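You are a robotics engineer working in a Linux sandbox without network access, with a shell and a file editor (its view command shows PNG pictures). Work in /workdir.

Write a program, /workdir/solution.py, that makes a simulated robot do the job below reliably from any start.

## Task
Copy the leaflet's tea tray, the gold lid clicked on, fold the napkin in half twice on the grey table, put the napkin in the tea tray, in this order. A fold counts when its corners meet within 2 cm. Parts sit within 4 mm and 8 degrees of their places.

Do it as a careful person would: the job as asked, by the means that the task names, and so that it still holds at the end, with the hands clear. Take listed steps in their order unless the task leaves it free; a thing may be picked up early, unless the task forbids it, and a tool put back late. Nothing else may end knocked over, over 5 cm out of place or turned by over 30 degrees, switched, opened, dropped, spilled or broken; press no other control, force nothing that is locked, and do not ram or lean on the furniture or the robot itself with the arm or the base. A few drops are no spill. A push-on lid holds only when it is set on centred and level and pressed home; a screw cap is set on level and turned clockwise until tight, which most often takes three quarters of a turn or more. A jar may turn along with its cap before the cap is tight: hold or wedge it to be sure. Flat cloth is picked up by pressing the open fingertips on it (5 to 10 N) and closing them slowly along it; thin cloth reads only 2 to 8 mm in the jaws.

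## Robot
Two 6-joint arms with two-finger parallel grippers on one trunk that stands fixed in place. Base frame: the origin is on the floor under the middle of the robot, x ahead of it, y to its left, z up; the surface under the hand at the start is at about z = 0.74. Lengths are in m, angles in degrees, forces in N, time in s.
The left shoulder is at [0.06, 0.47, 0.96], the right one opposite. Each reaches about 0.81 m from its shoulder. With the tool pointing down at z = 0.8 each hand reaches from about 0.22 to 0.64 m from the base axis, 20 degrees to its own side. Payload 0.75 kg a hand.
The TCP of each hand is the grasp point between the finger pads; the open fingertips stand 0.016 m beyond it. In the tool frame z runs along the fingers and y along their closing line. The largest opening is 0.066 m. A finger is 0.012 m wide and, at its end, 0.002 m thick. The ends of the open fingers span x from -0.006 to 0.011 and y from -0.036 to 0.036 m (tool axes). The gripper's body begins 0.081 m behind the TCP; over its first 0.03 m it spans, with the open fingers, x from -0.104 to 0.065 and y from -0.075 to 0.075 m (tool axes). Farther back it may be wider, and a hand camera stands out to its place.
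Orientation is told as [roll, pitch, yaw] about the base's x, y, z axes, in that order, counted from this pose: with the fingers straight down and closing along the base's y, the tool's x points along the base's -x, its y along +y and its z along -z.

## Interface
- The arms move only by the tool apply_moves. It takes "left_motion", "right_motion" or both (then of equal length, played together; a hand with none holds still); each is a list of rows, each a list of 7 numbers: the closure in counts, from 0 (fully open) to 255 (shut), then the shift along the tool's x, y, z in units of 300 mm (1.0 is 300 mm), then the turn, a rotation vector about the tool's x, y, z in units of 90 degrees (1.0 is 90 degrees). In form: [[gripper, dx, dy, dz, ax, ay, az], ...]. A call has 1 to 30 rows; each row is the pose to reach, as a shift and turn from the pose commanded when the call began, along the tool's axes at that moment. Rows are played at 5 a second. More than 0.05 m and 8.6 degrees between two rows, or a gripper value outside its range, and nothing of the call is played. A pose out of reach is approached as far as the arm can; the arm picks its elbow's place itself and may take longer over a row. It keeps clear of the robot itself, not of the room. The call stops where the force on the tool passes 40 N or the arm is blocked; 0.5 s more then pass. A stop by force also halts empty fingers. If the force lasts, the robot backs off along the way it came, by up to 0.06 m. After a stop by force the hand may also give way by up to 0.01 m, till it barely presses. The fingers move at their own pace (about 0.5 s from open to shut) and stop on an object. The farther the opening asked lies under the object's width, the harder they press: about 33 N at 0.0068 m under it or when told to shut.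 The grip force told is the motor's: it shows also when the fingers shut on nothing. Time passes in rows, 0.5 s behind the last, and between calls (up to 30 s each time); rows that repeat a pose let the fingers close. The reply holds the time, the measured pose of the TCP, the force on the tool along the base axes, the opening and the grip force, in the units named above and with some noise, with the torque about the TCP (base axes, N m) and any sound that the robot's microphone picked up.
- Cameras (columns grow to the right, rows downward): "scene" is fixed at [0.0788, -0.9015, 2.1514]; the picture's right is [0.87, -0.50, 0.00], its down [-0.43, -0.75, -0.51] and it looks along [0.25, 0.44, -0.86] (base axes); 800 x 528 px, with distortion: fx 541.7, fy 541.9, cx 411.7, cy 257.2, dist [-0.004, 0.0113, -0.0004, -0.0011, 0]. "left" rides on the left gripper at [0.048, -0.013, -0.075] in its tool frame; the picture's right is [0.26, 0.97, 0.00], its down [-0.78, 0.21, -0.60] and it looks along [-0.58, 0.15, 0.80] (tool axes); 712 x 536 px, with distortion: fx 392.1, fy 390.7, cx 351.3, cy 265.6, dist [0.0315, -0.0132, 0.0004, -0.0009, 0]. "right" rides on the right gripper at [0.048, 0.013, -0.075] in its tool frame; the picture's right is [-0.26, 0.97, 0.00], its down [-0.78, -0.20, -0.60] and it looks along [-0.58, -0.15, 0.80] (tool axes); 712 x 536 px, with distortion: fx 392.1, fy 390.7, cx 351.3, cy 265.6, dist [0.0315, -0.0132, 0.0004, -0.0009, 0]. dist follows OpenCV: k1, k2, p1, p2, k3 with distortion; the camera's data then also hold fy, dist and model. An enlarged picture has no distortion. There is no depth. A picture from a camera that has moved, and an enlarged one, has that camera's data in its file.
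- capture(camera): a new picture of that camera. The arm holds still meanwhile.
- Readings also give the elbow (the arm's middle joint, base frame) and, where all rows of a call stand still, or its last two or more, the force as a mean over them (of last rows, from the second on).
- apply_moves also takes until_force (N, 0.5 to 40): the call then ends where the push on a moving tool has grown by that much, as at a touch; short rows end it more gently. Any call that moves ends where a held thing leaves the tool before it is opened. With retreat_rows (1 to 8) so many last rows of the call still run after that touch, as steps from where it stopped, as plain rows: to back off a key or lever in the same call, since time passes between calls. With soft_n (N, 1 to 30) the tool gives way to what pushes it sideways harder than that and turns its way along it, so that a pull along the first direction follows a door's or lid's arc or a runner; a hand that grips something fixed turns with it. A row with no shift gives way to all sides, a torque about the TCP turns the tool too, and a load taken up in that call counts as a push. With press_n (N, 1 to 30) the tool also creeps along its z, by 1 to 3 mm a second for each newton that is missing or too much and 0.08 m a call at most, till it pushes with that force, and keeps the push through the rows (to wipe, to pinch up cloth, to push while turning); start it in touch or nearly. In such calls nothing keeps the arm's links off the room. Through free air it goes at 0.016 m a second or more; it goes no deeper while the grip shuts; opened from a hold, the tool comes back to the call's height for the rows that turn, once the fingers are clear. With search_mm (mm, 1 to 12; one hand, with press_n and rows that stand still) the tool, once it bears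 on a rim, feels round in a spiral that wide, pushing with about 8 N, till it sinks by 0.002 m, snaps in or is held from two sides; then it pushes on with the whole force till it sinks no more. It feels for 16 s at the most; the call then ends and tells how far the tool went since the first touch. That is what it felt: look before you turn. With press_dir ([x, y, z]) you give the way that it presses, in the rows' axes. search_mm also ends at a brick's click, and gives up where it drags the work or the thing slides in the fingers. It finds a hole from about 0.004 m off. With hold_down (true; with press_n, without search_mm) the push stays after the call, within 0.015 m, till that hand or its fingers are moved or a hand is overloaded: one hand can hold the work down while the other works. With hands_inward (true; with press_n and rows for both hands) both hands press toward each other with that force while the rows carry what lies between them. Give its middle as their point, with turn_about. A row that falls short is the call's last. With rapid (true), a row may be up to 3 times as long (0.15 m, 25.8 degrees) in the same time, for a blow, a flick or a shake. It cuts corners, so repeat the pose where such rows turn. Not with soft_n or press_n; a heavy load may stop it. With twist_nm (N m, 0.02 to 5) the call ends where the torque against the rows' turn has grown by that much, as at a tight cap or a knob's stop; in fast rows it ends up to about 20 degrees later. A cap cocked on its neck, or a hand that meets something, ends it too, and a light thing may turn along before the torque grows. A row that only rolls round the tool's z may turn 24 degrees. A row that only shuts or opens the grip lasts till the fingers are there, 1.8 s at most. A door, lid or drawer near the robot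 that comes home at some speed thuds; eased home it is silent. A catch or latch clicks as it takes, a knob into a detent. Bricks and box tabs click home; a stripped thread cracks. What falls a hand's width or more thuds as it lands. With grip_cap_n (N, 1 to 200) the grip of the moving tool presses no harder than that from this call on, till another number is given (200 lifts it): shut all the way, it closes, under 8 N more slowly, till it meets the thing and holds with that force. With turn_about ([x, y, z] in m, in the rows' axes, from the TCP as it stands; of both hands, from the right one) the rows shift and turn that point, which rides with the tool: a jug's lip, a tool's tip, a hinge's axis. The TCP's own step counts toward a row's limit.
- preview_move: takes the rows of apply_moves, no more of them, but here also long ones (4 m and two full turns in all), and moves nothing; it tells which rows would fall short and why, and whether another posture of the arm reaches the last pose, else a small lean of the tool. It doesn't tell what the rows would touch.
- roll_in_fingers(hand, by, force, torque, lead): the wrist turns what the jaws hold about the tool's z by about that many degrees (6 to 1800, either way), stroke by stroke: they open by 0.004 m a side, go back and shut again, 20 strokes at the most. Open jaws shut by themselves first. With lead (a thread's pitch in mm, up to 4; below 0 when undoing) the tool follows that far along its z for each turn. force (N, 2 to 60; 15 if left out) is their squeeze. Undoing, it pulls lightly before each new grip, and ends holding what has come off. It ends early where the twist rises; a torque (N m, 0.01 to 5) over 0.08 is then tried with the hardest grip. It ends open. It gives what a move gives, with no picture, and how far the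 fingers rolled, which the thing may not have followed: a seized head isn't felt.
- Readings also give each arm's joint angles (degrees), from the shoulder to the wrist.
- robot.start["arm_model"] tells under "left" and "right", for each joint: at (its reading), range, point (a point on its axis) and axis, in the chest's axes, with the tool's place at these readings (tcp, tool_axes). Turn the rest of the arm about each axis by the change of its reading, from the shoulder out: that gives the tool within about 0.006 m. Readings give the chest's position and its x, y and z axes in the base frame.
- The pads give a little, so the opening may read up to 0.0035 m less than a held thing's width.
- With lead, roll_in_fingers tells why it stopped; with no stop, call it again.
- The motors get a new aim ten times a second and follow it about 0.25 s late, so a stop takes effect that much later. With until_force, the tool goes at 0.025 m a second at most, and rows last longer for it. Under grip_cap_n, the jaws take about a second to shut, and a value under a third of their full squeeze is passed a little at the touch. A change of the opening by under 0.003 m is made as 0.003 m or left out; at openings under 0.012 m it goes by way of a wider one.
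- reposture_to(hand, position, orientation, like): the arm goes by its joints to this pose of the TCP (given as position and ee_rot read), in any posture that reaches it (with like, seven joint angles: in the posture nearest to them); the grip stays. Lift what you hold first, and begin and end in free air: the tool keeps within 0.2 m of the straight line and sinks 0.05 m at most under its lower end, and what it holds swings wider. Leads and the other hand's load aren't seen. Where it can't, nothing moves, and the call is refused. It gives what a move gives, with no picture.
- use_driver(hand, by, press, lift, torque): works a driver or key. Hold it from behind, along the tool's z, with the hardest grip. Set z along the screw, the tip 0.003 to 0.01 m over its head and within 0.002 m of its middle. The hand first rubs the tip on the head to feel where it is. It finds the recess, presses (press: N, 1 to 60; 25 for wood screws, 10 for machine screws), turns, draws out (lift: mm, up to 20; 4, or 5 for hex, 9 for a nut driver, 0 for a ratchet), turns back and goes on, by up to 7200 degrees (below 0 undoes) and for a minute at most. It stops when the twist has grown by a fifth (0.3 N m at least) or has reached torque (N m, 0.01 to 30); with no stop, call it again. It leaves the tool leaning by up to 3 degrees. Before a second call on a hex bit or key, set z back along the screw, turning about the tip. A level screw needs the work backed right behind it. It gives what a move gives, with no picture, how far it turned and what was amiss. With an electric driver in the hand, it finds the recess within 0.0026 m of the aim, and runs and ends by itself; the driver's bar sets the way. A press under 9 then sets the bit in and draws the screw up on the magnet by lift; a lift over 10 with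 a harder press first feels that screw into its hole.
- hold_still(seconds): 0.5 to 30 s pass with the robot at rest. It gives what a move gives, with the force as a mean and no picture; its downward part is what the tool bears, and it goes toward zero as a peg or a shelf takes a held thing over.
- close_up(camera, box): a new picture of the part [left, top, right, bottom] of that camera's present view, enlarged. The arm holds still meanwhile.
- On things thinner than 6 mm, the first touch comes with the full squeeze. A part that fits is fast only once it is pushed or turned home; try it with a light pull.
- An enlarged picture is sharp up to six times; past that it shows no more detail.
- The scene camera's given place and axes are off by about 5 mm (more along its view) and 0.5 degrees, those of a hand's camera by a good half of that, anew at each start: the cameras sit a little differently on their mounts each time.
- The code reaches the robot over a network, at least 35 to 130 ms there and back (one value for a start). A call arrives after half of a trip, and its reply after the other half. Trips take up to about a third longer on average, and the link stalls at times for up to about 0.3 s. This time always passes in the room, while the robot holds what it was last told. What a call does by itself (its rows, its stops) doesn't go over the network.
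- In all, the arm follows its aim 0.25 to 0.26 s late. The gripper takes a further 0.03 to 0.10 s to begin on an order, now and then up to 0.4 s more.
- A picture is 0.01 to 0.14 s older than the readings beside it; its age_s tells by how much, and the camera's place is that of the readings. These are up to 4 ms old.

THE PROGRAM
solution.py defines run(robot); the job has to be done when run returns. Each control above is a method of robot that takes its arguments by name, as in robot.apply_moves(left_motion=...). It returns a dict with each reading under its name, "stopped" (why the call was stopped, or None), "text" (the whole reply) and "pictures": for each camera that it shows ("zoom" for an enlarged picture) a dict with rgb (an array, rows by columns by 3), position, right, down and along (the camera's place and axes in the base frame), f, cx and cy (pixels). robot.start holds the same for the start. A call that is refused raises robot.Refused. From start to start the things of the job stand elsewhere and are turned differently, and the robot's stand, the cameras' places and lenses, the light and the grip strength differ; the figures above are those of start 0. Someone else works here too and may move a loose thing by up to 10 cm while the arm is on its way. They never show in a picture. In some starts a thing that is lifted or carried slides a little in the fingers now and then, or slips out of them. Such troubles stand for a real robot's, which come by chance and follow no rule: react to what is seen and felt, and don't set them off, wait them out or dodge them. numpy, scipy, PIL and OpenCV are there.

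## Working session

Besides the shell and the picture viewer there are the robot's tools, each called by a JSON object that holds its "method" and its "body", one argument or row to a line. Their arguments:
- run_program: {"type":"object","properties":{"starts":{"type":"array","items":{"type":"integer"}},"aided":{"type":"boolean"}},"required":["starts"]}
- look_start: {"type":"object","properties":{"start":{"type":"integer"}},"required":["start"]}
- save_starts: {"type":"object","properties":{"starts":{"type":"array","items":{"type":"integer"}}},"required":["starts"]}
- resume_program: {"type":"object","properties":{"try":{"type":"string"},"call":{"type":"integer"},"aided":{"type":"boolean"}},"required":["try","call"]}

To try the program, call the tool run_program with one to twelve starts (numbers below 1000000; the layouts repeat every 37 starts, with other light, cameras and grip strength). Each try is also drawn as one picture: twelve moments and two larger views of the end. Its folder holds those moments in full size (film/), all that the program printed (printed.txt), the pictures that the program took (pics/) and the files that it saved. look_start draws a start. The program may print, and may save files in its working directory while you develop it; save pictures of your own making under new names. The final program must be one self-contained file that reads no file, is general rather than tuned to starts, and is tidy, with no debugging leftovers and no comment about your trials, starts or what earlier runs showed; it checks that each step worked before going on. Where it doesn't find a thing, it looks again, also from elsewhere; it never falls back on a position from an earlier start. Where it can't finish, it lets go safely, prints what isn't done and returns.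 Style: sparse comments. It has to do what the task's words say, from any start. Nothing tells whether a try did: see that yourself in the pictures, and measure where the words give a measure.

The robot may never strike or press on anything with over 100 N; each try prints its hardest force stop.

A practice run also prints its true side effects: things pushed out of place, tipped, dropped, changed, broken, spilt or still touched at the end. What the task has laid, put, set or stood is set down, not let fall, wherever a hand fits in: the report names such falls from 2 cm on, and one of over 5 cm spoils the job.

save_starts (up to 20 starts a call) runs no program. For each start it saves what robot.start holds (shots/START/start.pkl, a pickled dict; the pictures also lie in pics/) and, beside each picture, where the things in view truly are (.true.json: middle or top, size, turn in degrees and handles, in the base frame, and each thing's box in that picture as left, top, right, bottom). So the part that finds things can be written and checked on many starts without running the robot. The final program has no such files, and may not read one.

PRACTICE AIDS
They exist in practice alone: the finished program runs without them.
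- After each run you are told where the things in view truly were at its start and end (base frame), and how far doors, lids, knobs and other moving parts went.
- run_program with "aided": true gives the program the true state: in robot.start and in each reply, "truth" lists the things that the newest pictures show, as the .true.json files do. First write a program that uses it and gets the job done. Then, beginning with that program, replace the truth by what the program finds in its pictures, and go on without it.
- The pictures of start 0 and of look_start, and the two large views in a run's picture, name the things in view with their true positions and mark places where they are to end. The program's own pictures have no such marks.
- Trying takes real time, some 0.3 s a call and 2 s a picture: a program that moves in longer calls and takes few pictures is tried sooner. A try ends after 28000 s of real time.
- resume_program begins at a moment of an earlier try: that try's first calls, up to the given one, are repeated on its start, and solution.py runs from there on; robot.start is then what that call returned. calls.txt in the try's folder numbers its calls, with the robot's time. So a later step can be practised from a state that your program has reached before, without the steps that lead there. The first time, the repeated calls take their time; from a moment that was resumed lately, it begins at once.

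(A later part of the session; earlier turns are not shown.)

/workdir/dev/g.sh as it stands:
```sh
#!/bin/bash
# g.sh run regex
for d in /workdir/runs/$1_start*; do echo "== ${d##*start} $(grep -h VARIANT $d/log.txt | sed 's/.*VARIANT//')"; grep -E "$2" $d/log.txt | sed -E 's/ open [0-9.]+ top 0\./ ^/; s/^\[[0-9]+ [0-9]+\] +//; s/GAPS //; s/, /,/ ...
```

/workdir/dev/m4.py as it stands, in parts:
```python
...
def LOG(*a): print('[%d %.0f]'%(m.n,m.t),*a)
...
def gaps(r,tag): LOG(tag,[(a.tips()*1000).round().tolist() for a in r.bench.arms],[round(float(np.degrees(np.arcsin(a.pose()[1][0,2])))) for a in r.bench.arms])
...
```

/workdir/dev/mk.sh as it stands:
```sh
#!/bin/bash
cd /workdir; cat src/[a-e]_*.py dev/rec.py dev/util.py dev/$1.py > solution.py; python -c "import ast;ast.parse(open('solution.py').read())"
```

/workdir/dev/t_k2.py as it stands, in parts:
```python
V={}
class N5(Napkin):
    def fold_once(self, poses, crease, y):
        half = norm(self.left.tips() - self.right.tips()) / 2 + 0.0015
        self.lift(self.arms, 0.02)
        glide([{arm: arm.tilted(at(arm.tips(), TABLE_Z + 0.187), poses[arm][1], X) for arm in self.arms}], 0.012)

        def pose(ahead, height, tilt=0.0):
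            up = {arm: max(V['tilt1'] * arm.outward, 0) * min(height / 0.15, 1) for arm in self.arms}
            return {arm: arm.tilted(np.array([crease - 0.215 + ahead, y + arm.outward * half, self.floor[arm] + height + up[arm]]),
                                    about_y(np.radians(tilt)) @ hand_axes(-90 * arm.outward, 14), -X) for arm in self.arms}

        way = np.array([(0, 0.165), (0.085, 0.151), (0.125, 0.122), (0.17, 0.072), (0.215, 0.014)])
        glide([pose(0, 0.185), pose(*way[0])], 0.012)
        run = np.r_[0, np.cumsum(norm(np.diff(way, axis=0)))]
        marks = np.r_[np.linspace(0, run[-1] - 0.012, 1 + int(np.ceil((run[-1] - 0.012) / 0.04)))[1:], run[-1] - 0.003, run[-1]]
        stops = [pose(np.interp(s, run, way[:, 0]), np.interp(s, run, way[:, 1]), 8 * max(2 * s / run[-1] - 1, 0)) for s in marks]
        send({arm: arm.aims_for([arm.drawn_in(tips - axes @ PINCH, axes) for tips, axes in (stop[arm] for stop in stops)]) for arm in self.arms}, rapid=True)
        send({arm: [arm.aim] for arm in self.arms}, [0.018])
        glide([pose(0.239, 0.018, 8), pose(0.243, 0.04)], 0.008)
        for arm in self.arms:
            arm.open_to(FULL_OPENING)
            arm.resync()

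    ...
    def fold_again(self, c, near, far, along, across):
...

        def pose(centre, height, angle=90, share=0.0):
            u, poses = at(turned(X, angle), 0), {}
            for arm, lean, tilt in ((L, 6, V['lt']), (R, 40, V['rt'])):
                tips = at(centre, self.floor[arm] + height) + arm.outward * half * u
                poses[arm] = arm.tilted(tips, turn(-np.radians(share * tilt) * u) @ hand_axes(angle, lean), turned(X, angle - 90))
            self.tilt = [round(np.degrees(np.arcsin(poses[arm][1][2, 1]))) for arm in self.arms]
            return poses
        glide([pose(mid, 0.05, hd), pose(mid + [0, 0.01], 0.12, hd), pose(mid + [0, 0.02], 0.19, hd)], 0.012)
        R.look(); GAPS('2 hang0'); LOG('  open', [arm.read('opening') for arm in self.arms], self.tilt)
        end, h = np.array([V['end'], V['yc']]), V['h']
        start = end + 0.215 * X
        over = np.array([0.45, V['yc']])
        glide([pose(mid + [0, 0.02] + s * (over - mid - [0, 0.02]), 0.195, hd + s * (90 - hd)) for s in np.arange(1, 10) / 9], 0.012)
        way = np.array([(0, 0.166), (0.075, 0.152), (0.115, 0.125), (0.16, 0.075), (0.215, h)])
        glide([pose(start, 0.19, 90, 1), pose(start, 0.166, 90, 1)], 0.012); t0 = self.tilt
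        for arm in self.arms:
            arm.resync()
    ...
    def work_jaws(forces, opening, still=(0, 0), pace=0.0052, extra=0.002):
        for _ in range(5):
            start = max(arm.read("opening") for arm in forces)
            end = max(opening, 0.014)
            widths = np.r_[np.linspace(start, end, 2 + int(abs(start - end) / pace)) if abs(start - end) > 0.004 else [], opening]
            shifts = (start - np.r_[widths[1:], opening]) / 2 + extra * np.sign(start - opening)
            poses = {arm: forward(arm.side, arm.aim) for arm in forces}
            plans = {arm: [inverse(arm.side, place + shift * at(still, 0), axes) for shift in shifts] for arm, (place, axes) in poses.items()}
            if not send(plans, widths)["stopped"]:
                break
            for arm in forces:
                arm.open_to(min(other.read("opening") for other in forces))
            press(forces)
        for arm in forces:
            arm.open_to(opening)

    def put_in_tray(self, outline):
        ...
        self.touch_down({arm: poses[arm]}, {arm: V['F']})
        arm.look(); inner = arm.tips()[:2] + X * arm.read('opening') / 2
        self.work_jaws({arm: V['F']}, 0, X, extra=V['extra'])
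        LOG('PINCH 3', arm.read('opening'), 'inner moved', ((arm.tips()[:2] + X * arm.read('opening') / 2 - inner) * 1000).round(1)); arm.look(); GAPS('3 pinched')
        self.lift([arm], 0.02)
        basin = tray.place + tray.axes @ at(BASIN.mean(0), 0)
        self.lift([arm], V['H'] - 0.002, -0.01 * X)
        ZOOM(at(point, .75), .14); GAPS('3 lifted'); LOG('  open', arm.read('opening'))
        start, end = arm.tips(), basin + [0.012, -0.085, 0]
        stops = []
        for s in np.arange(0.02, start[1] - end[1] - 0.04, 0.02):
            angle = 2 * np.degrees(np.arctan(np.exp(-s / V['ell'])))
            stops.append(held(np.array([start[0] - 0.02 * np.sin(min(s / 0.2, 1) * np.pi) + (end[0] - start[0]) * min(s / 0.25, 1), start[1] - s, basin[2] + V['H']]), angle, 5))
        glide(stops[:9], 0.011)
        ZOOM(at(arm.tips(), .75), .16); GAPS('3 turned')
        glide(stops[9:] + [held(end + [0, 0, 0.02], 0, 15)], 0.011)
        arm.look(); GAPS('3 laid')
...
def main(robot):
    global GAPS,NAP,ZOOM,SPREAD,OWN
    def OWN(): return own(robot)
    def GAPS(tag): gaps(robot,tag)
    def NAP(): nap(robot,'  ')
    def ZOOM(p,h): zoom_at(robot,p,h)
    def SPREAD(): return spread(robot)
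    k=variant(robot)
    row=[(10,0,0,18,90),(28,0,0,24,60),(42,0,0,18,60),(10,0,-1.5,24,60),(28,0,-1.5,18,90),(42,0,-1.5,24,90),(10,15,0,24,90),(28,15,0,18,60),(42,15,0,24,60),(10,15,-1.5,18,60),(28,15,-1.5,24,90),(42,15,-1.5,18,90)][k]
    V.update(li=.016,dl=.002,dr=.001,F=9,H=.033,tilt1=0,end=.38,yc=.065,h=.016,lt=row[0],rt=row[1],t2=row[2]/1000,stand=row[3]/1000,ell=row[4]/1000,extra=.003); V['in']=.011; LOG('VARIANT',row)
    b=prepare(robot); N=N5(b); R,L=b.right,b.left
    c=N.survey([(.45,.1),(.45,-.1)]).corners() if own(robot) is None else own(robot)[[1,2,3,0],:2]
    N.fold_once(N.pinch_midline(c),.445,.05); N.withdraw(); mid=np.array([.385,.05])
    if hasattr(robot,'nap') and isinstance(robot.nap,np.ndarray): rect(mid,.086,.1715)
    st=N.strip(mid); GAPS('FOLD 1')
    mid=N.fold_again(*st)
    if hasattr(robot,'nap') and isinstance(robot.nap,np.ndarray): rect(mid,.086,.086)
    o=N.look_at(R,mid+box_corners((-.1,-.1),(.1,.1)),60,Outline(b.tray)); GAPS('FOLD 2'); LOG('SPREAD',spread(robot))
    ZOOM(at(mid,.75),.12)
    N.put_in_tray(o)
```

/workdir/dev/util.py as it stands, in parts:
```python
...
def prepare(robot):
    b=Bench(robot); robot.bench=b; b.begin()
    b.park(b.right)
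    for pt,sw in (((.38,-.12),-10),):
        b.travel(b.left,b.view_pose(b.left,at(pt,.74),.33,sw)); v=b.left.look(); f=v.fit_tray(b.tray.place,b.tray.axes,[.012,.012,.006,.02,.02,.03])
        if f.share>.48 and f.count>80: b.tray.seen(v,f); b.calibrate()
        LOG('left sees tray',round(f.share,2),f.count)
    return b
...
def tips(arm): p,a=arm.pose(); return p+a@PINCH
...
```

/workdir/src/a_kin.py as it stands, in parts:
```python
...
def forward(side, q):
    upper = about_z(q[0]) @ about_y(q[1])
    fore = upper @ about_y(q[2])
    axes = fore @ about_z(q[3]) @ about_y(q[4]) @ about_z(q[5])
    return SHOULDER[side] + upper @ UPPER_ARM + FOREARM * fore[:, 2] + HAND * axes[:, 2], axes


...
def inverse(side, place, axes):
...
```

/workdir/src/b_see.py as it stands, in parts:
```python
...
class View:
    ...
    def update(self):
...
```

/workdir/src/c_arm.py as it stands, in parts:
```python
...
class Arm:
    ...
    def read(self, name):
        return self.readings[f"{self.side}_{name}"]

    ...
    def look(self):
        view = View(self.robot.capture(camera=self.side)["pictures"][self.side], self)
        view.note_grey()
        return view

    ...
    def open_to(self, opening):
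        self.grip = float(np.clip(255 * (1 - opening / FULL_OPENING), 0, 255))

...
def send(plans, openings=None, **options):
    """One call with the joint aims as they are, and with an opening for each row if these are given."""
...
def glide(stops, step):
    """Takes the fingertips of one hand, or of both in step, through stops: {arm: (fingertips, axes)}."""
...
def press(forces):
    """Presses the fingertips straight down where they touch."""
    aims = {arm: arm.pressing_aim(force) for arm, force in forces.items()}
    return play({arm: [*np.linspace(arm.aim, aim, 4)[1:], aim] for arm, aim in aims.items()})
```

```bash
cd /workdir; cat src/d_job.py; cat dev/rec.py; cat dev/m4.py
```

```text
PARTS_AREA = (0.2, 0.0), (0.84, 0.66)


def clearance(points, things):
    """The least distance from points to the things, taken as cylinders."""
    least = 1.0
    for thing in things:
        offsets = points - thing.place
        z = offsets @ thing.axis
        out = np.sqrt(np.maximum((offsets ** 2).sum(-1) - z ** 2, 0)) - thing.kind.radius
        up = np.maximum(z - thing.kind.height, -z)
        least = min(least, np.where((out > 0) & (up > 0), np.hypot(out, up), np.maximum(out, up)).min())
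    return least


class Held:
    """A part in the fingers, with its pose in the tool frame."""

    def __init__(self, kind, local):
        self.kind, self.local = kind, local

    def seen_from(self, tool):
        fit = Fit(*compose(tool, self.local))
        fit.kind = self.kind
        return fit

    def tool_for(self, place, axis, axes):
        """The tool's pose, as near the given axes as can be, that stands the part on a place."""
        axes = swing(axes @ self.local[1][:, 2], axis) @ axes
        return place - axes @ self.local[0], axes


class Bench:
    """The two arms and what they know of the table."""

    def __init__(self, robot):
        readings = dict(robot.start)
        self.left, self.right = self.arms = [Arm(robot, readings, side) for side in ("left", "right")]
        self.tray = Thing(None)
        self.loose, self.placed, self.landmarks = [], [], [self.tray]

    def calibrate(self):
        calibrate(self.arms, self.landmarks)

    def doubt(self, arm):
        """How far the tilt of the arm's camera may be off."""
        count = sum(1 if thing.kind else 3 for thing in self.landmarks for look in thing.looks if look[0] is arm)
        return 0.05 if count < 8 else 0.02

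    def obstacles(self, but=None):
        return [thing for thing in self.loose + self.placed if thing is not but]

    def free(self, pose):
        """Whether the open hand at that pose keeps off the things, the tray and the robot's own body."""
        points = pose[0] + hand_points(FULL_OPENING) @ pose[1].T
        over_tray = np.all(abs((points - self.tray.place) @ self.tray.axes[:, :2]) < TRAY_HALF + 0.01, 1)
        return clearance(points, self.obstacles()) > 0.01 and np.all(points[over_tray, 2] > TABLE_Z + TRAY_HEIGHT + 0.01) and points[:, 0].min() > 0.165

    def route(self, arm, goal, margin=0.014):
        """The lowest way to a pose, up, across and down, that keeps the hand and its load off everything."""
        start, points = arm.pose(), hand_points(FULL_OPENING if arm.held is None else arm.read("opening"))
        if arm.held:
            points = np.vstack([points, arm.held.local[0] + body_points(arm.held.kind) @ arm.held.local[1].T])
        across = np.cross(unit(at(goal[0] - start[0], 0)), UP)
        middle = turn(turn_vector(goal[1] @ start[1].T) / 2) @ start[1]
        for lift in np.arange(0, 0.2, 0.015):
            for aside in (0, 0.05, -0.05, 0.1, -0.1):
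                lows = [TABLE_Z + TRAY_HEIGHT * (p[1] < -0.1) + 0.012 - (points @ axes.T)[:, 2].min() + lift for p, axes in (start, goal)]
                ends = [(at(p, max(p[2], *lows)), axes) for p, axes in (start, goal)]
                stops = [ends[0]] + [((ends[0][0] + ends[1][0]) / 2 + aside * across, middle)] * bool(aside) + [ends[1]]
                poses = arm.line(stops[1:], 0.02, stops[0])
                if all(arm.reaches(*pose) and pose[0][0] > 0.23 for pose in poses):
                    if clearance(np.vstack([p + points @ axes.T for p, axes in poses[1:-1] or poses]), self.obstacles()) > margin:
                        return stops[int(norm(ends[0][0] - start[0]) < 0.002):] + [goal] * bool(norm(ends[1][0] - goal[0]) > 1e-6)
        return None

    def travel(self, arm, goal):
        stops = self.route(arm, goal) or self.route(arm, goal, 0.002)
        if stops is None:
            stops = [(at(arm.pose()[0], max(arm.pose()[0][2], 0.95)), arm.pose()[1]), self.rest_pose(arm, 0.97),
                     (at(goal[0], max(goal[0][2], 0.95)), goal[1]), goal]
        reply = arm.move(*stops)
        self.check_hold(arm)
        if reply["stopped"]:
            raise Trouble(f"the {arm.side} arm was stopped on its way: {reply['stopped']}")

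    def check_hold(self, arm):
        if arm.held and arm.read("opening") < arm.held.kind.width * 0.6 - 0.004:
            name, arm.held = arm.held.kind.name, None
            raise Trouble(f"the {name} slipped out")

    @staticmethod
    def rest_pose(arm, z=0.95):
        return np.array([0.42, 0.33 * arm.outward, z]), hand_axes(-20 * arm.outward)

    def park(self, arm):
        if arm.pose()[0][1] * arm.outward < 0.25:
            self.travel(arm, self.rest_pose(arm))

    @staticmethod
    def view_pose(arm, point, distance, swivel=0):
        """A pose from which the point shows clear of the fingers, from as straight above as the arm can."""
        ray = unit(np.array([0.002, 0, 0.06]) - arm.camera[0])
        for lean in range(-18, 50, 4):
            axes = hand_axes(arm.bearing(point) + swivel, lean)
            place = point - axes @ (arm.camera[0] + distance * ray)
            if arm.reaches(place, axes, 0.01) and place[0] > 0.24:
                return place, axes
        return None

    def notice(self, view, low, high):
        """Enters the loose parts that a picture shows within an area."""
        doubt = self.doubt(view.arm)
        wanted = list(PARTS)
        for thing in self.placed + [view.arm.held] * bool(view.arm.held):
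            wanted.remove(thing.kind)
        seen = []
        for fit in view.find_parts(dict.fromkeys(wanted), low, high, doubt, self.placed):
            if any(norm((fit.place - thing.place)[:2]) < 0.035 for thing in self.placed):
                continue
            same = [thing for thing in self.loose if thing.kind is fit.kind and thing not in seen]
            same.sort(key=lambda thing: norm((thing.place - fit.place)[:2]))
            known = same and any(look[0] is view.arm for look in same[0].looks)
            if same and norm((same[0].place - fit.place)[:2]) < (0.004 + 1.6 * doubt * norm(fit.place - view.eye) + 0.015 * (not known)):
                thing = same[0]
            else:
                if same and len(same) + sum(thing.kind is fit.kind for thing in seen) >= wanted.count(fit.kind):
                    self.loose.remove(same[0])
                thing = Thing(fit.kind)
                self.loose.append(thing)
                self.landmarks.append(thing)
            thing.seen(view, fit)
            seen.append(thing)
        self.calibrate()
        return seen

    def search(self, arm, low, high, found, distance=0.36):
        """Looks over an area, from the pose that shows most that is unseen, till found() or all is seen."""
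        cells = np.array([(x, y, TABLE_Z + 0.02) for x in np.arange(low[0], high[0], 0.025) for y in np.arange(low[1], high[1], 0.025)])
        need = np.ones(len(cells))
        poses = [self.view_pose(arm, cell, distance, swivel) for cell in cells[::11] for swivel in (-35, 0, 35)]
        poses = [pose for pose in poses if pose]
        steep = [unit(compose(pose, arm.camera)[0] - cells)[:, 2] for pose in poses]
        shown = [(arm.margins(pose, cells) > 0.03) * np.clip(3 * sine - 1.6, 0, 0.9) for pose, sine in zip(poses, steep)]
        for _ in range(10):
            if found() or not poses:
                break
            gains = np.array(shown) @ need
            best = int(np.argmax(gains))
            if gains[best] < 4:
                break
            need *= 1 - shown.pop(best)
            self.travel(arm, poses.pop(best))
            self.notice(arm.look(), low, high)
        return found()

    def find_tray(self):
        arm = self.right
        for point in ((0.45, -0.38), (0.5, -0.28), (0.5, -0.5), (0.38, -0.2), (0.58, -0.4)):
            self.travel(arm, self.view_pose(arm, at(point, TABLE_Z), 0.38))
            view = arm.look()
            fit = view.find_tray(self.doubt(arm))
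            if fit and fit.share > 0.6 and fit.count > 200:
                self.tray.seen(view, fit)
                self.calibrate()
                break
        else:
            raise Trouble("the tray was not found")
        for offset, distance, swivel in (((0.08, -0.06), 0.22, -30), ((0.08, 0.09), 0.2, 25)):
            pose = self.view_pose(arm, self.tray.place + self.tray.axes @ at(offset, TRAY_HEIGHT), distance, swivel)
            if pose:
                self.travel(arm, pose)
                self.see_tray(arm.look(), 2)

    def see_tray(self, view, slack=1.0):
        things = self.obstacles() + ([view.arm.held.seen_from(view.tool)] if view.arm.held else [])
        mark = self.tray.axes.T @ (view.tool[0] - self.tray.place) * [1, 1, 0]

        def edges(place, axes, eye):
            return tray_edges(place - axes @ mark, axes, eye)

        spread = np.array([0.003, 0.003, 0.002, 0.008, 0.008, 0.01]) * slack
        fit = view.fit(edges, self.tray.place + self.tray.axes @ mark, self.tray.axes, spread, things, TRAY_TINT)
        fit.place = fit.place - fit.axes @ mark
        if fit.share < 0.45 or fit.count < 30:
            return None
        if fit.count > 100:
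            self.tray.seen(view, fit)
            self.calibrate()
        return fit

    @staticmethod
    def grasp_pose(kind, place, heading, lean):
        axes = hand_axes(heading, lean)
        return place + max(kind.grasp, 0.003 + 0.006 * abs(np.sin(np.radians(lean)))) * UP - axes @ PINCH, axes

    def grasp_costs(self, arm, kind, place, lean, opening, things):
        """For each heading at which the hand can hold the part at that place: (cost, heading)."""
        points, costs = hand_points(opening), []
        for swivel in range(-120, 121, 10):
            tool, axes = self.grasp_pose(kind, place, arm.bearing(place) + swivel, lean)
            if arm.reaches(tool, axes, 0.008) and arm.reaches(tool + 0.04 * UP, axes, 0.004):
                hand = tool + points @ axes.T
                room = clearance(np.vstack([hand, hand + 0.025 * UP, hand - 0.03 * axes[:, 2]]), things)
                if room > 0.001 and hand[points[:, 2] < 0, 2].min() > TABLE_Z + 0.008:
                    tight = max(0.016 - room, 0) / 0.003
                    straight = max(0.45 - inverse(arm.side, tool, axes)[4], 0) / 0.1
                    stretch = max(arm.span(tool, axes) - 0.57, 0) / 0.015
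                    costs.append((tight ** 2 + straight ** 2 + stretch ** 2 + (swivel / 60) ** 2, arm.bearing(place) + swivel))
        return costs

    def plan(self, arm, thing, goals):
        """The lean and headings with which the arm takes the part and sets it on one of the goals (place, cost)."""
        kind, things, best = thing.kind, self.obstacles(thing), None
        for lean in (0, 5, 10, 15, 20, 25, 30, 35, 40, 45, 50):
            if best and best[0] < (lean / 14) ** 2:
                break
            takes = self.grasp_costs(arm, kind, thing.place, lean, min(kind.width + 0.02, FULL_OPENING), things)
            for place, cost in goals if takes else ():
                near = [other for other in things if norm((other.place - place)[:2]) > 0.01]
                for put, heading in self.grasp_costs(arm, kind, place, lean, kind.width + 0.006, near):
                    total = (lean / 14) ** 2 + min(takes)[0] + cost + put
                    if best is None or total < best[0]:
                        best = total, lean, min(takes)[1], place, heading
        return best and best[1:]

    def spots(self, arm, thing):
        """Free places between the arms where a part can wait for the other hand, with their costs."""
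        other, spots = self.arms[arm is self.left], []
        for x in (0.36, 0.39, 0.42, 0.46):
            for y in (-0.06, -0.03, 0.0, 0.03):
                place = np.array([x, y, TABLE_Z])
                room = clearance(place[None] + 0.005 * UP, self.obstacles(thing))
                inside = self.napkin_depth(place)
                if room > 0.07 and abs(inside) > 0.035:
                    stretch = max(norm((place - other.shoulder)[:2]) - 0.55, 0) / 0.025
                    spots.append((place + 0.0015 * (inside > 0) * UP, stretch ** 2 + max(0.13 - room, 0) * 30))
        return spots

    def napkin_depth(self, place):
        corners = self.napkin
        return min(cross(unit(b - a), place[:2] - a) for a, b in zip(corners, np.roll(corners, -1, 0)))

    def see_held(self, view, slack=1.0):
        held = view.arm.held
        guess = held.seen_from(view.tool)
        fit = view.fit_part(held.kind, guess.place, guess.axis, np.array([0.002, 0.002, 0.002, 0.04, 0.04, 0]) * slack)
        if fit.share < 0.5 and slack < 2:
            return self.see_held(view, 3)
        if fit.share > 0.4:
            held.local = relative(view.tool, (fit.place, fit.axes))
        LOG(f"   held {held.kind.name} share {fit.share:.2f} n {fit.count} at {np.round(held.local[0] * 1000, 1)} tilt {np.round(np.degrees(fit.axis[:2]), 1)}")
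        return fit.share > 0.4

    def take(self, arm, thing, goals):
        """Picks the part up, and returns the goal and the hand's axes for setting it down."""
        kind = thing.kind
        arm.open_to(FULL_OPENING)
        for _ in range(4):
            plan = self.plan(arm, thing, goals)
            if not plan:
                raise Trouble(f"the {arm.side} hand cannot get at the {kind.name}")
            lean, heading, goal, goal_heading = plan
            tool, axes = self.grasp_pose(kind, thing.place, heading, lean)
            back = max(kind.height - kind.grasp + 0.022, 0.04)
            above = back * UP - 0.03 * at(axes[:, 2], 0) - 0.012 * axes[:, 0]
            self.travel(arm, arm.drawn_in(tool + above, axes))
            arm.resync()
            view = arm.look()
            expected = thing.place
            seen = self.notice(view, expected[:2] - 0.13, expected[:2] + 0.13)
            same = [other for other in seen if other.kind is kind and (other is thing or thing not in self.loose)]
            if not same:
                self.loose = [other for other in self.loose if other is not thing]
                raise Trouble(f"the {kind.name} is not where it was")
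            thing = same[0]
            LOG(f"  take {kind.name} {arm.side} lean {lean} heading {heading:.0f} off {np.round((thing.last_seen()[0] - expected) * 1000, 1)}")
            if norm((thing.place - expected)[:2]) < 0.012:
                break
        else:
            raise Trouble(f"the {kind.name} does not stay put")
        place = thing.last_seen()[0]
        tool, axes = self.grasp_pose(kind, place, heading, lean)
        arm.open_to(kind.width + 0.02)
        over = tool + (kind.height - kind.grasp + 0.005) * UP
        arm.move((over, axes), step=0.015)
        arm.settle(over, axes, 0.0015, 2)
        arm.move((tool, axes), step=0.012)
        arm.settle(tool, axes, 0.0012, 2)
        LOG(f"   miss {np.round(axes.T @ (arm.pose()[0] - tool) * 1000, 1)}")
        local = relative(arm.pose(), (place, np.eye(3)))
        arm.set_opening(0)
        self.loose.remove(thing)
        LOG(f"   opening {arm.read('opening')} force {arm.read('finger_force')}")
        if abs(arm.read("opening") + 0.0015 - kind.width) > 0.005:
            arm.set_opening(kind.width + 0.02)
            arm.move((tool + above, axes), step=0.015)
            raise Trouble(f"the grasp missed the {kind.name}")
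        arm.held = Held(kind, (local[0] - [0, (local[0] + local[1][:, 2] * kind.grasp)[1], 0], local[1]))
        arm.move((tool + 0.015 * UP, axes), step=0.01)
        self.check_hold(arm)
        return goal, hand_axes(goal_heading, lean)

    def let_go(self, arm, extra):
        """Opens a little, and lifts the hand clear of the part."""
        kind, (place, axes) = arm.held.kind, arm.pose()
        arm.relax()
        arm.set_opening(kind.width + extra)
        arm.held = None
        arm.move((place + (kind.height - kind.grasp + 0.008) * UP, axes), step=0.012)
        arm.open_to(FULL_OPENING)
        arm.move((place + max(kind.height - kind.grasp + 0.03, 0.045) * UP - 0.03 * at(axes[:, 2], 0) - 0.012 * axes[:, 0], axes))
        arm.resync()

    def set_down(self, arm, place, axes):
        held = arm.held
        tool, axes = held.tool_for(place, UP, axes)
        self.travel(arm, (tool + 0.016 * UP, axes))
        self.see_held(arm.look())
        tool, axes = held.tool_for(place, UP, axes)
        arm.move((tool + 0.006 * UP, axes), (tool - 0.005 * UP, axes), step=0.004)
        self.check_hold(arm)
        LOG(f"   set down {np.round((arm.pose()[0] - tool) * 1000, 1)} F {arm.read('wrist_force')}")
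        thing = Thing(held.kind)
        thing.place = at(held.seen_from(arm.pose()).place, TABLE_Z)
        self.let_go(arm, 0.014)
        self.loose.append(thing)
        self.landmarks.append(thing)
        self.notice(arm.look(), place[:2] - 0.05, place[:2] + 0.05)

    def seat(self, arm, seat, drop, axes):
        """Sets the held part into its seat, given in the tray's frame, which it enters by drop."""
        held, tray = arm.held, (self.tray.place, self.tray.axes)
        tool, axes = held.tool_for(tray[0] + tray[1] @ seat, UP, axes)
        self.travel(arm, (tool + (drop + 0.014) * UP, axes))
        for gap in (0.005, 0.003, 0.003):
            view = arm.look()
            self.see_held(view)
            fit = self.see_tray(view)
            LOG(f"   tray {fit and (round(fit.share, 2), fit.count, np.round((fit.place + fit.axes @ seat - tray[0] - tray[1] @ seat) * 1000, 1))}")
            if fit:
                local = relative(view.tool, (fit.place, fit.axes))
                tray = compose(arm.pose(), local)
            tool, axes = held.tool_for(tray[0] + tray[1] @ seat, UP, axes)
            miss = held.seen_from(arm.pose()).place - tray[0] - tray[1] @ seat
            LOG(f"   over seat {np.round(miss * 1000, 1)}")
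            if gap < 0.005 and norm(miss[:2]) < 0.001:
                break
            arm.settle(tool + (drop + gap) * UP, axes, 0.0006)
            self.check_hold(arm)
        arm.move((tool - 0.004 * UP, axes), step=0.003)
        self.check_hold(arm)
        LOG(f"   seated {np.round((arm.pose()[0] - tool) * 1000, 1)} F {arm.read('wrist_force')}")
        if arm.pose()[0][2] - tool[2] > drop / 2:
            reply = arm.feel([[arm.grip] + [0] * 6] * 3, press_n=10, search_mm=4, press_dir=(axes.T @ -UP).tolist())
            LOG(f"   searched {np.round((arm.pose()[0] - tool) * 1000, 1)} {reply['stopped']} | {reply['text'][-300:]}")
        if held.kind is GOLD_LID:
            reply = arm.feel([[arm.grip] + [0] * 6] * 10, press_n=26, press_dir=(axes.T @ -UP).tolist())
            LOG(f"   pressed {np.round((arm.pose()[0] - tool) * 1000, 1)} {reply['stopped']} | {reply['text'][-300:]}")
        self.let_go(arm, 0.008)
        thing = Thing(held.kind, TABLE_Z + seat[2])
        thing.place = self.tray.place + self.tray.axes @ seat
        self.placed.append(thing)
        view = arm.look()
        fit = view.fit_part(held.kind, tray[0] + tray[1] @ seat, UP, [0.002, 0.002, 0.003, 0.05, 0.05, 0], self.obstacles(thing) if held.kind in (CUP, POT, CADDY) else ())
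        tray = self.see_tray(view)
        if tray:
            top = tray.axes.T @ (fit.place + fit.axes @ thing.mark - tray.place) - thing.mark
            LOG(f"   after share {fit.share:.2f} off {np.round((top - seat) * 1000, 1)} tilt {np.round(np.degrees(tray.axes.T @ fit.axis)[:2], 1)}")
            thing.seat = at(top, seat[2])
        else:
            thing.seat = seat
        return thing

    def install(self, kind, seat, drop):
        for _ in range(6):
            try:
                def found():
                    return [thing for thing in self.loose if thing.kind is kind]
                if not found() and not self.search(self.left, *PARTS_AREA, found):
                    raise Trouble(f"the {kind.name} was not found")
                thing = min(found(), key=lambda thing: thing.place[1])
                goals = [(self.tray.place + self.tray.axes @ seat, 0)]
                if norm((thing.place - self.right.shoulder)[:2]) < 0.64 and self.plan(self.right, thing, goals):
                    self.park(self.left)
                    return self.seat(self.right, seat, drop, self.take(self.right, thing, goals)[1])
                self.park(self.right)
                self.set_down(self.left, *self.take(self.left, thing, self.spots(self.left, thing)))
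            except Trouble as trouble:
                print(trouble)
        raise Trouble(f"the {kind.name} is not in its place")

    def lay_tray(self):
        floor = TRAY_HEIGHT - SOCKET_DEPTH
        cup = self.install(CUP, at(SOCKETS[0], floor), SOCKET_DEPTH)
        self.install(CUP, at(SOCKETS[1], floor), SOCKET_DEPTH)
        self.install(STRAINER, cup.seat + 0.028 * UP, 0.026)
        pot = self.install(POT, at(SOCKETS[2], floor), SOCKET_DEPTH)
        caddy = self.install(CADDY, at(SOCKETS[3], floor), SOCKET_DEPTH)
        self.install(POT_LID, pot.seat + 0.068 * UP, 0.007)
        self.install(GOLD_LID, caddy.seat + 0.056 * UP, 0.011)

    def begin(self):
        for arm in self.arms:
            arm.resync()
        self.find_tray()
        self.search(self.left, *PARTS_AREA, lambda: len(self.loose) == len(PARTS) and self.doubt(self.left) < 0.03)


import pickle, traceback
def LOG(*a): print(*a)
class Recorder:
    def __init__(s,robot):
        s.r=robot; s.start=robot.start; s.Refused=robot.Refused; s.last=dict(robot.start); s.log=[]; s.truth=robot.start.get('truth'); s.n=0; s.bench=None
        s.add('start',{},robot.start)
    def add(s,name,kw,r):
        d=dict(r); d['pictures']={c:dict(p,rgb=cv2.imencode('.png',p['rgb'])[1].tobytes()) for c,p in (r.get('pictures') or {}).items()}
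        if s.bench: d['arms']={a.side:(a.bias.copy(),a.camera,a.grey,a.held and (a.held.kind.name,a.held.local)) for a in s.bench.arms}
        d['n']=s.n
        s.log.append((name,kw,d,{k:v for k,v in s.last.items() if k not in('pictures','text','truth','arm_model')}))
    def __getattr__(s,name):
        def f(**kw):
            s.n+=1
            r=getattr(s.r,name)(**kw); s.add(name,kw,r)
            if 'left_position' in r: s.last=r
            if r.get('truth'): s.truth=r['truth']
            if r.get('stopped'): LOG('   call',s.n,'STOPPED',r['stopped'])
            for x in r.get('text','').split('\n'):
                if 'out of reach' in x or 'leant' in x: LOG('   call',s.n,'SHORT',x)
            for k in r:
                if 'sound' in k or 'heard' in k: LOG('   call',s.n,k,r[k])
            return r
        return f
    def mark(s,tag,data): s.log.append(('mark',tag,{'data':data},{}))
    def save(s): pickle.dump(s.log,open('log.pkl','wb'))
def run(robot):
    global LOG
    rec=Recorder(robot); out=open('log.txt','w')
    def LOG(*a): print('[%d %.0f]'%(rec.n,rec.last['time']),*a,file=out,flush=True)
    try: main(rec)
    except Exception: LOG(traceback.format_exc()); print(traceback.format_exc()[-600:])
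    finally: rec.save()
exec(open('/workdir/dev/lab.py').read()); exec(open('/workdir/dev/mock.py').read()); exec(open('/workdir/dev/util.py').read())
for f in ('c_arm','d_job','e_cloth'): exec(compile(open(f'/workdir/src/{f}.py').read(),f,'exec'))
exec(compile(open('/workdir/dev/%s.py'%sys.argv[2]).read(),sys.argv[2],'exec'))
import os
if 'K' in os.environ: KK=int(os.environ['K'])
m=Mock(int(sys.argv[1])); t0=time.time()
def LOG(*a): print('[%d %.0f]'%(m.n,m.t),*a)
def zoom_at(*a): pass
def nap(*a): pass
def own(r): return None
def gaps(r,tag): LOG(tag,[(a.tips()*1000).round().tolist() for a in r.bench.arms],[round(float(np.degrees(np.arcsin(a.pose()[1][0,2])))) for a in r.bench.arms])
_grip=m.grip
def grip(h,g): _grip(h,g); m.op[h]=max(m.op[h],.002)
m.grip=grip
def rect(c,hx,hy): m.nap=np.c_[np.array(c)+box_corners([-hx,-hy],[hx,hy]),[.741]*4]
def wrap(name,after):
    f=getattr(Napkin,name)
    def g(s,*a,**k): r=f(s,*a,**k); after(*a); return r
    setattr(Napkin,name,g)
wrap('spin',lambda c,d,g,a,*k:rect(g,.1715 if k[0]>.08 else .086,.086))
_pe=Napkin.pinch_end
def pe(s,*a):
    global orange
    o=orange; orange=lambda v,c:-np.ones(c.shape[:-1]) if c.shape[:2]==(5,5) else o(v,c)
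    try: return _pe(s,*a)
    finally: orange=o
Napkin.pinch_end=pe
_di=Arm.drawn_in
def di(s,p,ax):
    q=_di(s,p,ax)
    if norm(q[0]-p)>.002: print('DRAWN IN',s.side,m.n,(p*1000).round(),round(norm(q[0]-p)*1000))
    return q
Arm.drawn_in=di
def _box(x,y,z,d=.008): return np.stack(np.meshgrid(*[np.linspace(a,b,2+int((b-a)/d)) for a,b in(x,y,z)]),-1).reshape(-1,3)
_body=np.vstack([_box((-.028,.028),(-.075,.075),(-.111,-.075)),_box((-.104,-.02),(-.022,.022),(-.16,-.1)),_box((.03,.065),(-.025,.025),(-.09,-.06)),_box((-.03,.03),(-.035,.035),(-.21,-.11))])
from scipy.spatial import cKDTree
_go=m.go; low=[1,0]
def go2(h,pose):
    _go(h,pose); P=[]
    for k in('left','right'):
        t=m.tool(k); P.append(t[0]+np.vstack([_body,hand_points(m.op[k])[:108]])@t[1].T)
    d=cKDTree(P[0]).query(P[1])[0].min() if norm(P[0].mean(0)-P[1].mean(0))<.35 else 1
    if d<.02 and (m.n!=low[1] or d<low[0]-.003): print('HANDGAP',m.n,round(d*1000)); low[:]=d,m.n
    if np.degrees(m.q[h][4])<14: print('Q5',h,m.n,np.degrees(m.q[h]).round())
m.go=go2
main(m)
print('real',time.time()-t0,'sim',m.t,'calls',m.n)
```

```bash
cd /workdir; python - <<'E'
s=open('dev/t_k2.py').read()
old="""        send({arm: [arm.aim] for arm in self.arms}, [0.018])
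        glide([pose(0.239, 0.018, 8), pose(0.243, 0.04)], 0.008)
"""
new="""        GAPS_LOOK('1 laid')
        strokes = {self.left: V['rubL'], self.right: V['rubR']}
        rubbing = [arm for arm in self.arms if strokes[arm]]

        def back(share, height):
            return {arm: pose(0.213 - share * strokes[arm], height if strokes[arm] else 0.012, -1)[arm] for arm in self.arms}
        glide([back(0, V['oh'])], 0.004)
        for arm in rubbing:
            arm.open_to(0.003 + strokes[arm])
        glide([back(0.5, V['oh'])], 0.005)
        glide([back(0.5, 0.002)], 0.004)
        press({arm: 6 for arm in rubbing})
        GAPS_LOOK('1 rub pressed'); LOG('  open', [arm.read('opening') for arm in self.arms]); before = [arm.tips() for arm in self.arms]
        poses = {arm: forward(arm.side, arm.aim) for arm in rubbing}
        send({arm: [inverse(arm.side, place + [strokes[arm] / 2 + 0.002, 0, 0], axes)] * 2 for arm, (place, axes) in poses.items()}, [0, 0])
        GAPS_LOOK('1 rubbed'); LOG('  open', [arm.read('opening') for arm in self.arms], [((arm.tips() - p) * 1000).round(1).tolist() for arm, p in zip(self.arms, before)])
        glide([back(-0.2, 0.014)], 0.004)
        send({arm: [arm.aim] for arm in self.arms}, [0.018])
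        glide([{arm: pose(0.239 + strokes[arm] / 2, 0.018, 4)[arm] for arm in self.arms}, {arm: pose(0.243 + strokes[arm] / 2, 0.04)[arm] for arm in self.arms}], 0.008)
"""
assert old in s; s=s.replace(old,new)
s=s.replace("""        glide([pose(mid, 0.05, hd), pose(mid + [0, 0.01], 0.12, hd), pose(mid + [0, 0.02], 0.19, hd)], 0.012)
""","""        glide([pose(mid, 0.045, hd)], 0.012)
        R.look(); GAPS('2 raised'); LOG('  open', [arm.read('opening') for arm in self.arms])
        glide([pose(mid + [0, 0.01], 0.12, hd), pose(mid + [0, 0.02], 0.19, hd)], 0.012)
""")
s=s.replace("basin + [0.012, -0.085, 0]","basin + [-0.008, -0.085, 0]")
s=s.replace("global GAPS,NAP","global GAPS_LOOK,GAPS,NAP").replace("    def NAP():","    def GAPS_LOOK(tag): robot.bench.right.look(); gaps(robot,tag)\n    def NAP():")
a=s.index("    row=[(10,0,0"); b=s.index("    b=prepare(robot)")
s=s[:a]+"""    row=[(9,0,5,0),(13,0,5,20),(18,0,5,0),(9,9,5,20),(13,9,5,0),(18,9,5,20),(9,0,11,20),(13,0,11,0),(18,0,11,20),(9,9,11,0),(13,9,11,20),(18,9,11,0)][k]
    V.update(li=.016,dl=.002,dr=.002,F=9,H=.033,tilt1=0,end=.36,yc=.065,h=.016,lt=10,rt=row[3],t2=-.001,stand=.024,ell=.075,extra=.003,rubR=row[0]/1000,rubL=row[1]/1000,oh=row[2]/1000); V['in']=.012; LOG('VARIANT',row)
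"""+s[b:]
s=s.replace("""            if not send(plans, widths)["stopped"]:
                break""","""            stopped = send(plans, widths)["stopped"]
            if not stopped or "reach" in stopped:
                break""")
open('dev/t_l2.py','w').write(s)
E
K=1 python dev/m4.py 49 t_l2 2>&1 | tail -40; dev/mk.sh t_l2
```

```text
Q5 right 78 [  50.   37.  100.   85.   13. -125.]
Q5 right 78 [  53.   39.  104.  120.   12. -159.]
Q5 right 78 [  54.   39.  105.  127.   12. -165.]
Q5 right 78 [  54.   39.  105.  130.   13. -167.]
[78 191] 2 laid [[360.0, 134.0, 755.0], [360.0, -4.0, 755.0]] [10, 15]
[78 191]   tilts [-18, -20] [-10, -20]
Q5 right 79 [  54.   40.  105.  128.   13. -166.]
Q5 right 79 [  53.   40.  104.  126.   13. -164.]
Q5 right 79 [  53.   41.  104.  126.   13. -163.]
Q5 right 79 [  53.   41.  104.  125.   13. -163.]
Q5 right 79 [  53.   41.  104.  125.   13. -163.]
Q5 right 80 [  53.   41.  104.  125.   13. -163.]
Q5 right 81 [  53.   40.  105.  123.   13. -161.]
Q5 right 81 [  54.   38.  105.  121.   12. -158.]
Q5 right 81 [  54.   37.  106.  118.   12. -155.]
Q5 right 81 [  54.   36.  106.  115.   11. -152.]
Q5 right 81 [  54.   35.  107.  113.   11. -150.]
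Q5 right 81 [  54.   34.  107.  112.   11. -149.]
Q5 right 81 [  54.   34.  107.  112.   11. -148.]
Q5 right 82 [  53.   31.  109.  105.   11. -142.]
Q5 right 82 [  52.   27.  112.   96.   12. -134.]
Q5 right 82 [  51.   23.  114.   87.   12. -126.]
Q5 right 82 [  50.   21.  115.   82.   13. -121.]
Q5 right 82 [  50.   20.  115.   80.   13. -119.]
Q5 right 82 [  50.   19.  116.   79.   14. -118.]
Q5 right 84 [  50.   18.  116.   72.   13. -110.]
Q5 right 84 [ 49.  17. 117.  60.  13. -95.]
[86 216] FOLD 2 [[417.0, 331.0, 935.0], [423.0, -81.0, 1017.0]] [0, -2]
[86 216] SPREAD None
[86 216]   crease from base [[-26.0, -85.0], [-26.0, 85.0]]
[86 216]   lean 18
[95 233] PINCH 3 0.002 inner moved [ 0.2 -1.5]
[96 233] 3 pinched [[417.0, 331.0, 935.0], [381.0, 52.0, 741.0]] [0, 0]
[98 236] 3 lifted [[417.0, 331.0, 935.0], [371.0, 52.0, 770.0]] [0, 0]
[98 236]   open 0.002
[99 243] 3 turned [[417.0, 331.0, 935.0], [377.0, -128.0, 773.0]] [0, -1]
[101 249] 3 laid [[417.0, 331.0, 935.0], [388.0, -369.0, 760.0]] [0, 0]
[105 255] IN TRAY [[417.0, 331.0, 935.0], [396.0, -288.0, 881.0]] [0, -18]
[105 255] SPREAD END None
real 15.29062533378601 sim 254.60000000000008 calls 105
```

```bash
cd /workdir; K=1 python dev/m4.py 49 t_l2 2>&1 | grep -v "^Q5" | head -40; dev/g.sh 044 "VARIANT|2 laid|FOLD 2|SPREAD" 140 | head -70
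```

```text
[0 0] VARIANT (13, 0, 5, 20)
[13 21] left sees tray 0.84 446
[26 41]   corners left [[0.0, -2.0], [-2.0, -2.0]]
[28 44]   corners right [[-2.0, -2.0], [0.0, 0.0]]
[36 64] PINCH 1 [(0.002, np.float64(0.7386)), (0.002, np.float64(0.7386))]
[41 91] 1 laid [[445.0, 213.0, 753.0], [445.0, -113.0, 753.0]] [-8, -8]
[46 100] 1 rub pressed [[443.0, 213.0, 751.0], [432.0, -117.0, 741.0]] [1, 0]
[46 100]   open [0.002, 0.016]
[48 101] 1 rubbed [[443.0, 213.0, 751.0], [435.0, -119.0, 741.0]] [1, -1]
[48 101]   open [0.002, 0.002] [[0.0, 0.0, 0.0], [2.8, -2.0, -0.1]]
[59 130]   length -1 340
[59 130]   length 1 342
[59 130]   bulge -0.9 crease -3.0 width 172 skew 1.7
[59 130] FOLD 1 [[344.0, 110.0, 1055.0], [417.0, -331.0, 935.0]] [-10, 0]
[62 138]   edge seen 2.2
[68 148]   inset 10.6 5.8
[68 148]   pressed [[-5.8, 5.4], [-4.1, -11.0]]
[70 153] 2 pinched [[446.0, 62.0, 740.0], [308.0, 41.0, 743.0]] [4, 39]
[70 153]   open [0.002, 0.002] [[-9.8, 9.2], [-4.1, -10.9]]
[73 159] 2 raised [[446.0, 51.0, 784.0], [308.0, 52.0, 784.0]] [6, 40]
[73 159]   open [0.002, 0.002]
[75 167] 2 hang0 [[446.0, 71.0, 929.0], [308.0, 72.0, 929.0]] [6, 40]
[75 167]   open [0.002, 0.002] [0, 0]
[77 187] 2 hang1 [[575.0, 134.0, 905.0], [575.0, -4.0, 905.0]] [18, 15]
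[78 191] 2 laid [[360.0, 134.0, 755.0], [360.0, -4.0, 755.0]] [10, 15]
[78 191]   tilts [-18, -20] [-10, -20]
[86 216] FOLD 2 [[417.0, 331.0, 935.0], [423.0, -81.0, 1017.0]] [0, -2]
[86 216] SPREAD None
[86 216]   crease from base [[-26.0, -85.0], [-26.0, 85.0]]
[86 216]   lean 18
[95 233] PINCH 3 0.002 inner moved [ 0.2 -1.5]
[96 233] 3 pinched [[417.0, 331.0, 935.0], [381.0, 52.0, 741.0]] [0, 0]
[98 236] 3 lifted [[417.0, 331.0, 935.0], [371.0, 52.0, 770.0]] [0, 0]
[98 236]   open 0.002
[99 243] 3 turned [[417.0, 331.0, 935.0], [377.0, -128.0, 773.0]] [0, -1]
[101 249] 3 laid [[417.0, 331.0, 935.0], [388.0, -369.0, 760.0]] [0, 0]
[105 255] IN TRAY [[417.0, 331.0, 935.0], [396.0, -288.0, 881.0]] [0, -18]
[105 255] SPREAD END None
real 13.979361295700073 sim 254.60000000000008 calls 105
== 12  (10, 0, 0, 18, 90)
VARIANT (10,0,0,18,90)
2 laid [[-25,85,0],[29,107,0],[13,-3,0],[67,19,0]] ^781
FOLD 2 [[-26,86,-1],[29,108,0],[14,-3,0],[69,19,1]] ^783
SPREAD 113
SPREAD END 136
== 123  (10, 0, -1.5, 24, 60)
VARIANT (10,0,-1.5,24,60)
2 laid [[1,40,-1],[5,-3,-1],[22,26,1],[26,-17,1]] ^776
FOLD 2 [[1,39,-1],[5,-4,-1],[24,25,1],[28,-18,1]] ^772
SPREAD 39
SPREAD END 54
== 160  (28, 0, -1.5, 18, 90)
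VARIANT (28,0,-1.5,18,90)
2 laid [[11,17,0],[4,-2,-1],[21,16,1],[14,-3,0]] ^8
FOLD 2 [[10,17,0],[4,-2,-1],[19,14,1],[13,-5,0]] ^775
SPREAD 25
SPREAD END 21
== 197  (42, 0, -1.5, 24, 90)
VARIANT (42,0,-1.5,24,90)
2 laid [[21,18,0],[6,0,-1],[17,12,1],[2,-6,0]] ^892
FOLD 2 [[20,19,0],[7,2,-1],[14,10,2],[1,-7,1]] ^791
SPREAD 27
SPREAD END 27
== 234  (10, 15, 0, 24, 90)
VARIANT (10,15,0,24,90)
2 laid [[20,11,0],[9,8,-2],[18,10,2],[7,7,0]] ^776
FOLD 2 [[20,12,0],[8,8,-2],[19,10,2],[7,6,0]] ^766
SPREAD 32
SPREAD END 11
== 271  (28, 15, 0, 18, 60)
VARIANT (28,15,0,18,60)
2 laid [[27,30,0],[6,11,0],[25,12,0],[4,-7,0]] ^807
FOLD 2 [[25,29,0],[5,11,0],[22,9,0],[2,-9,0]] ^783
SPREAD 38
SPREAD END 34
== 308  (42, 15, 0, 24, 60)
VARIANT (42,15,0,24,60)
2 laid [[27,18,0],[8,0,-1],[22,13,1],[3,-5,0]] ^893
FOLD 2 [[25,20,0],[7,1,-1],[22,12,1],[4,-7,0]] ^803
SPREAD 32
SPREAD END 57
== 345  (10, 15, -1.5, 18, 60)
VARIANT (10,15,-1.5,18,60)
2 laid [[11,20,0],[4,1,-1],[9,16,2],[2,-3,1]] ^77
FOLD 2 [[10,20,0],[4,2,-1],[9,15,2],[3,-3,1]] ^77
SPREAD 22
SPREAD END 36
== 382  (28, 15, -1.5, 24, 90)
VARIANT (28,15,-1.5,24,90)
2 laid [[1,5,1],[33,8,0],[-29,-11,2],[3,-8,1]] ^797
FOLD 2 [[0,6,1],[33,9,0],[-29,-11,2],[4,-8,1]] ^782
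SPREAD 34
SPREAD END 45
== 419  (42, 15, -1.5, 18, 90)
VARIANT (42,15,-1.5,18,90)
2 laid [[-22,20,-1],[17,18,0],[35,8,0],[74,6,1]] ^889
FOLD 2 [[-22,20,0],[15,14,0],[37,11,0],[74,5,0]] ^804
SPREAD 74
SPREAD END 116
== 49  (28, 0, 0, 24, 60)
VARIANT (28,0,0,24,60)
2 laid [[6,4,1],[19,26,2],[-4,-7,0],[9,15,1]] ^804
FOLD 2 [[6,4,1],[15,21,1],[1,-2,1],[10,15,1]] ^759
SPREAD 25
SPREAD END 29
== 86  (42, 0, 0, 18, 60)
VARIANT (42,0,0,18,60)
2 laid [[26,1,0],[12,5,0],[18,-4,1],[4,0,1]] ^893
FOLD 2 [[24,2,0],[11,4,-2],[16,-6,2],[3,-4,0]] ^798
```

```bash
cd /workdir; sed -i 's/\[strokes\[arm\] \/ 2 + 0.002, 0, 0\]/[strokes[arm] \/ 2 + 0.005, 0, 0]/; s/rt=row\[3\],/rt=row[3]*.75,/' dev/t_l2.py; dev/mk.sh t_l2; grep -c "0.005, 0, 0" solution.py
```

```text
1
```

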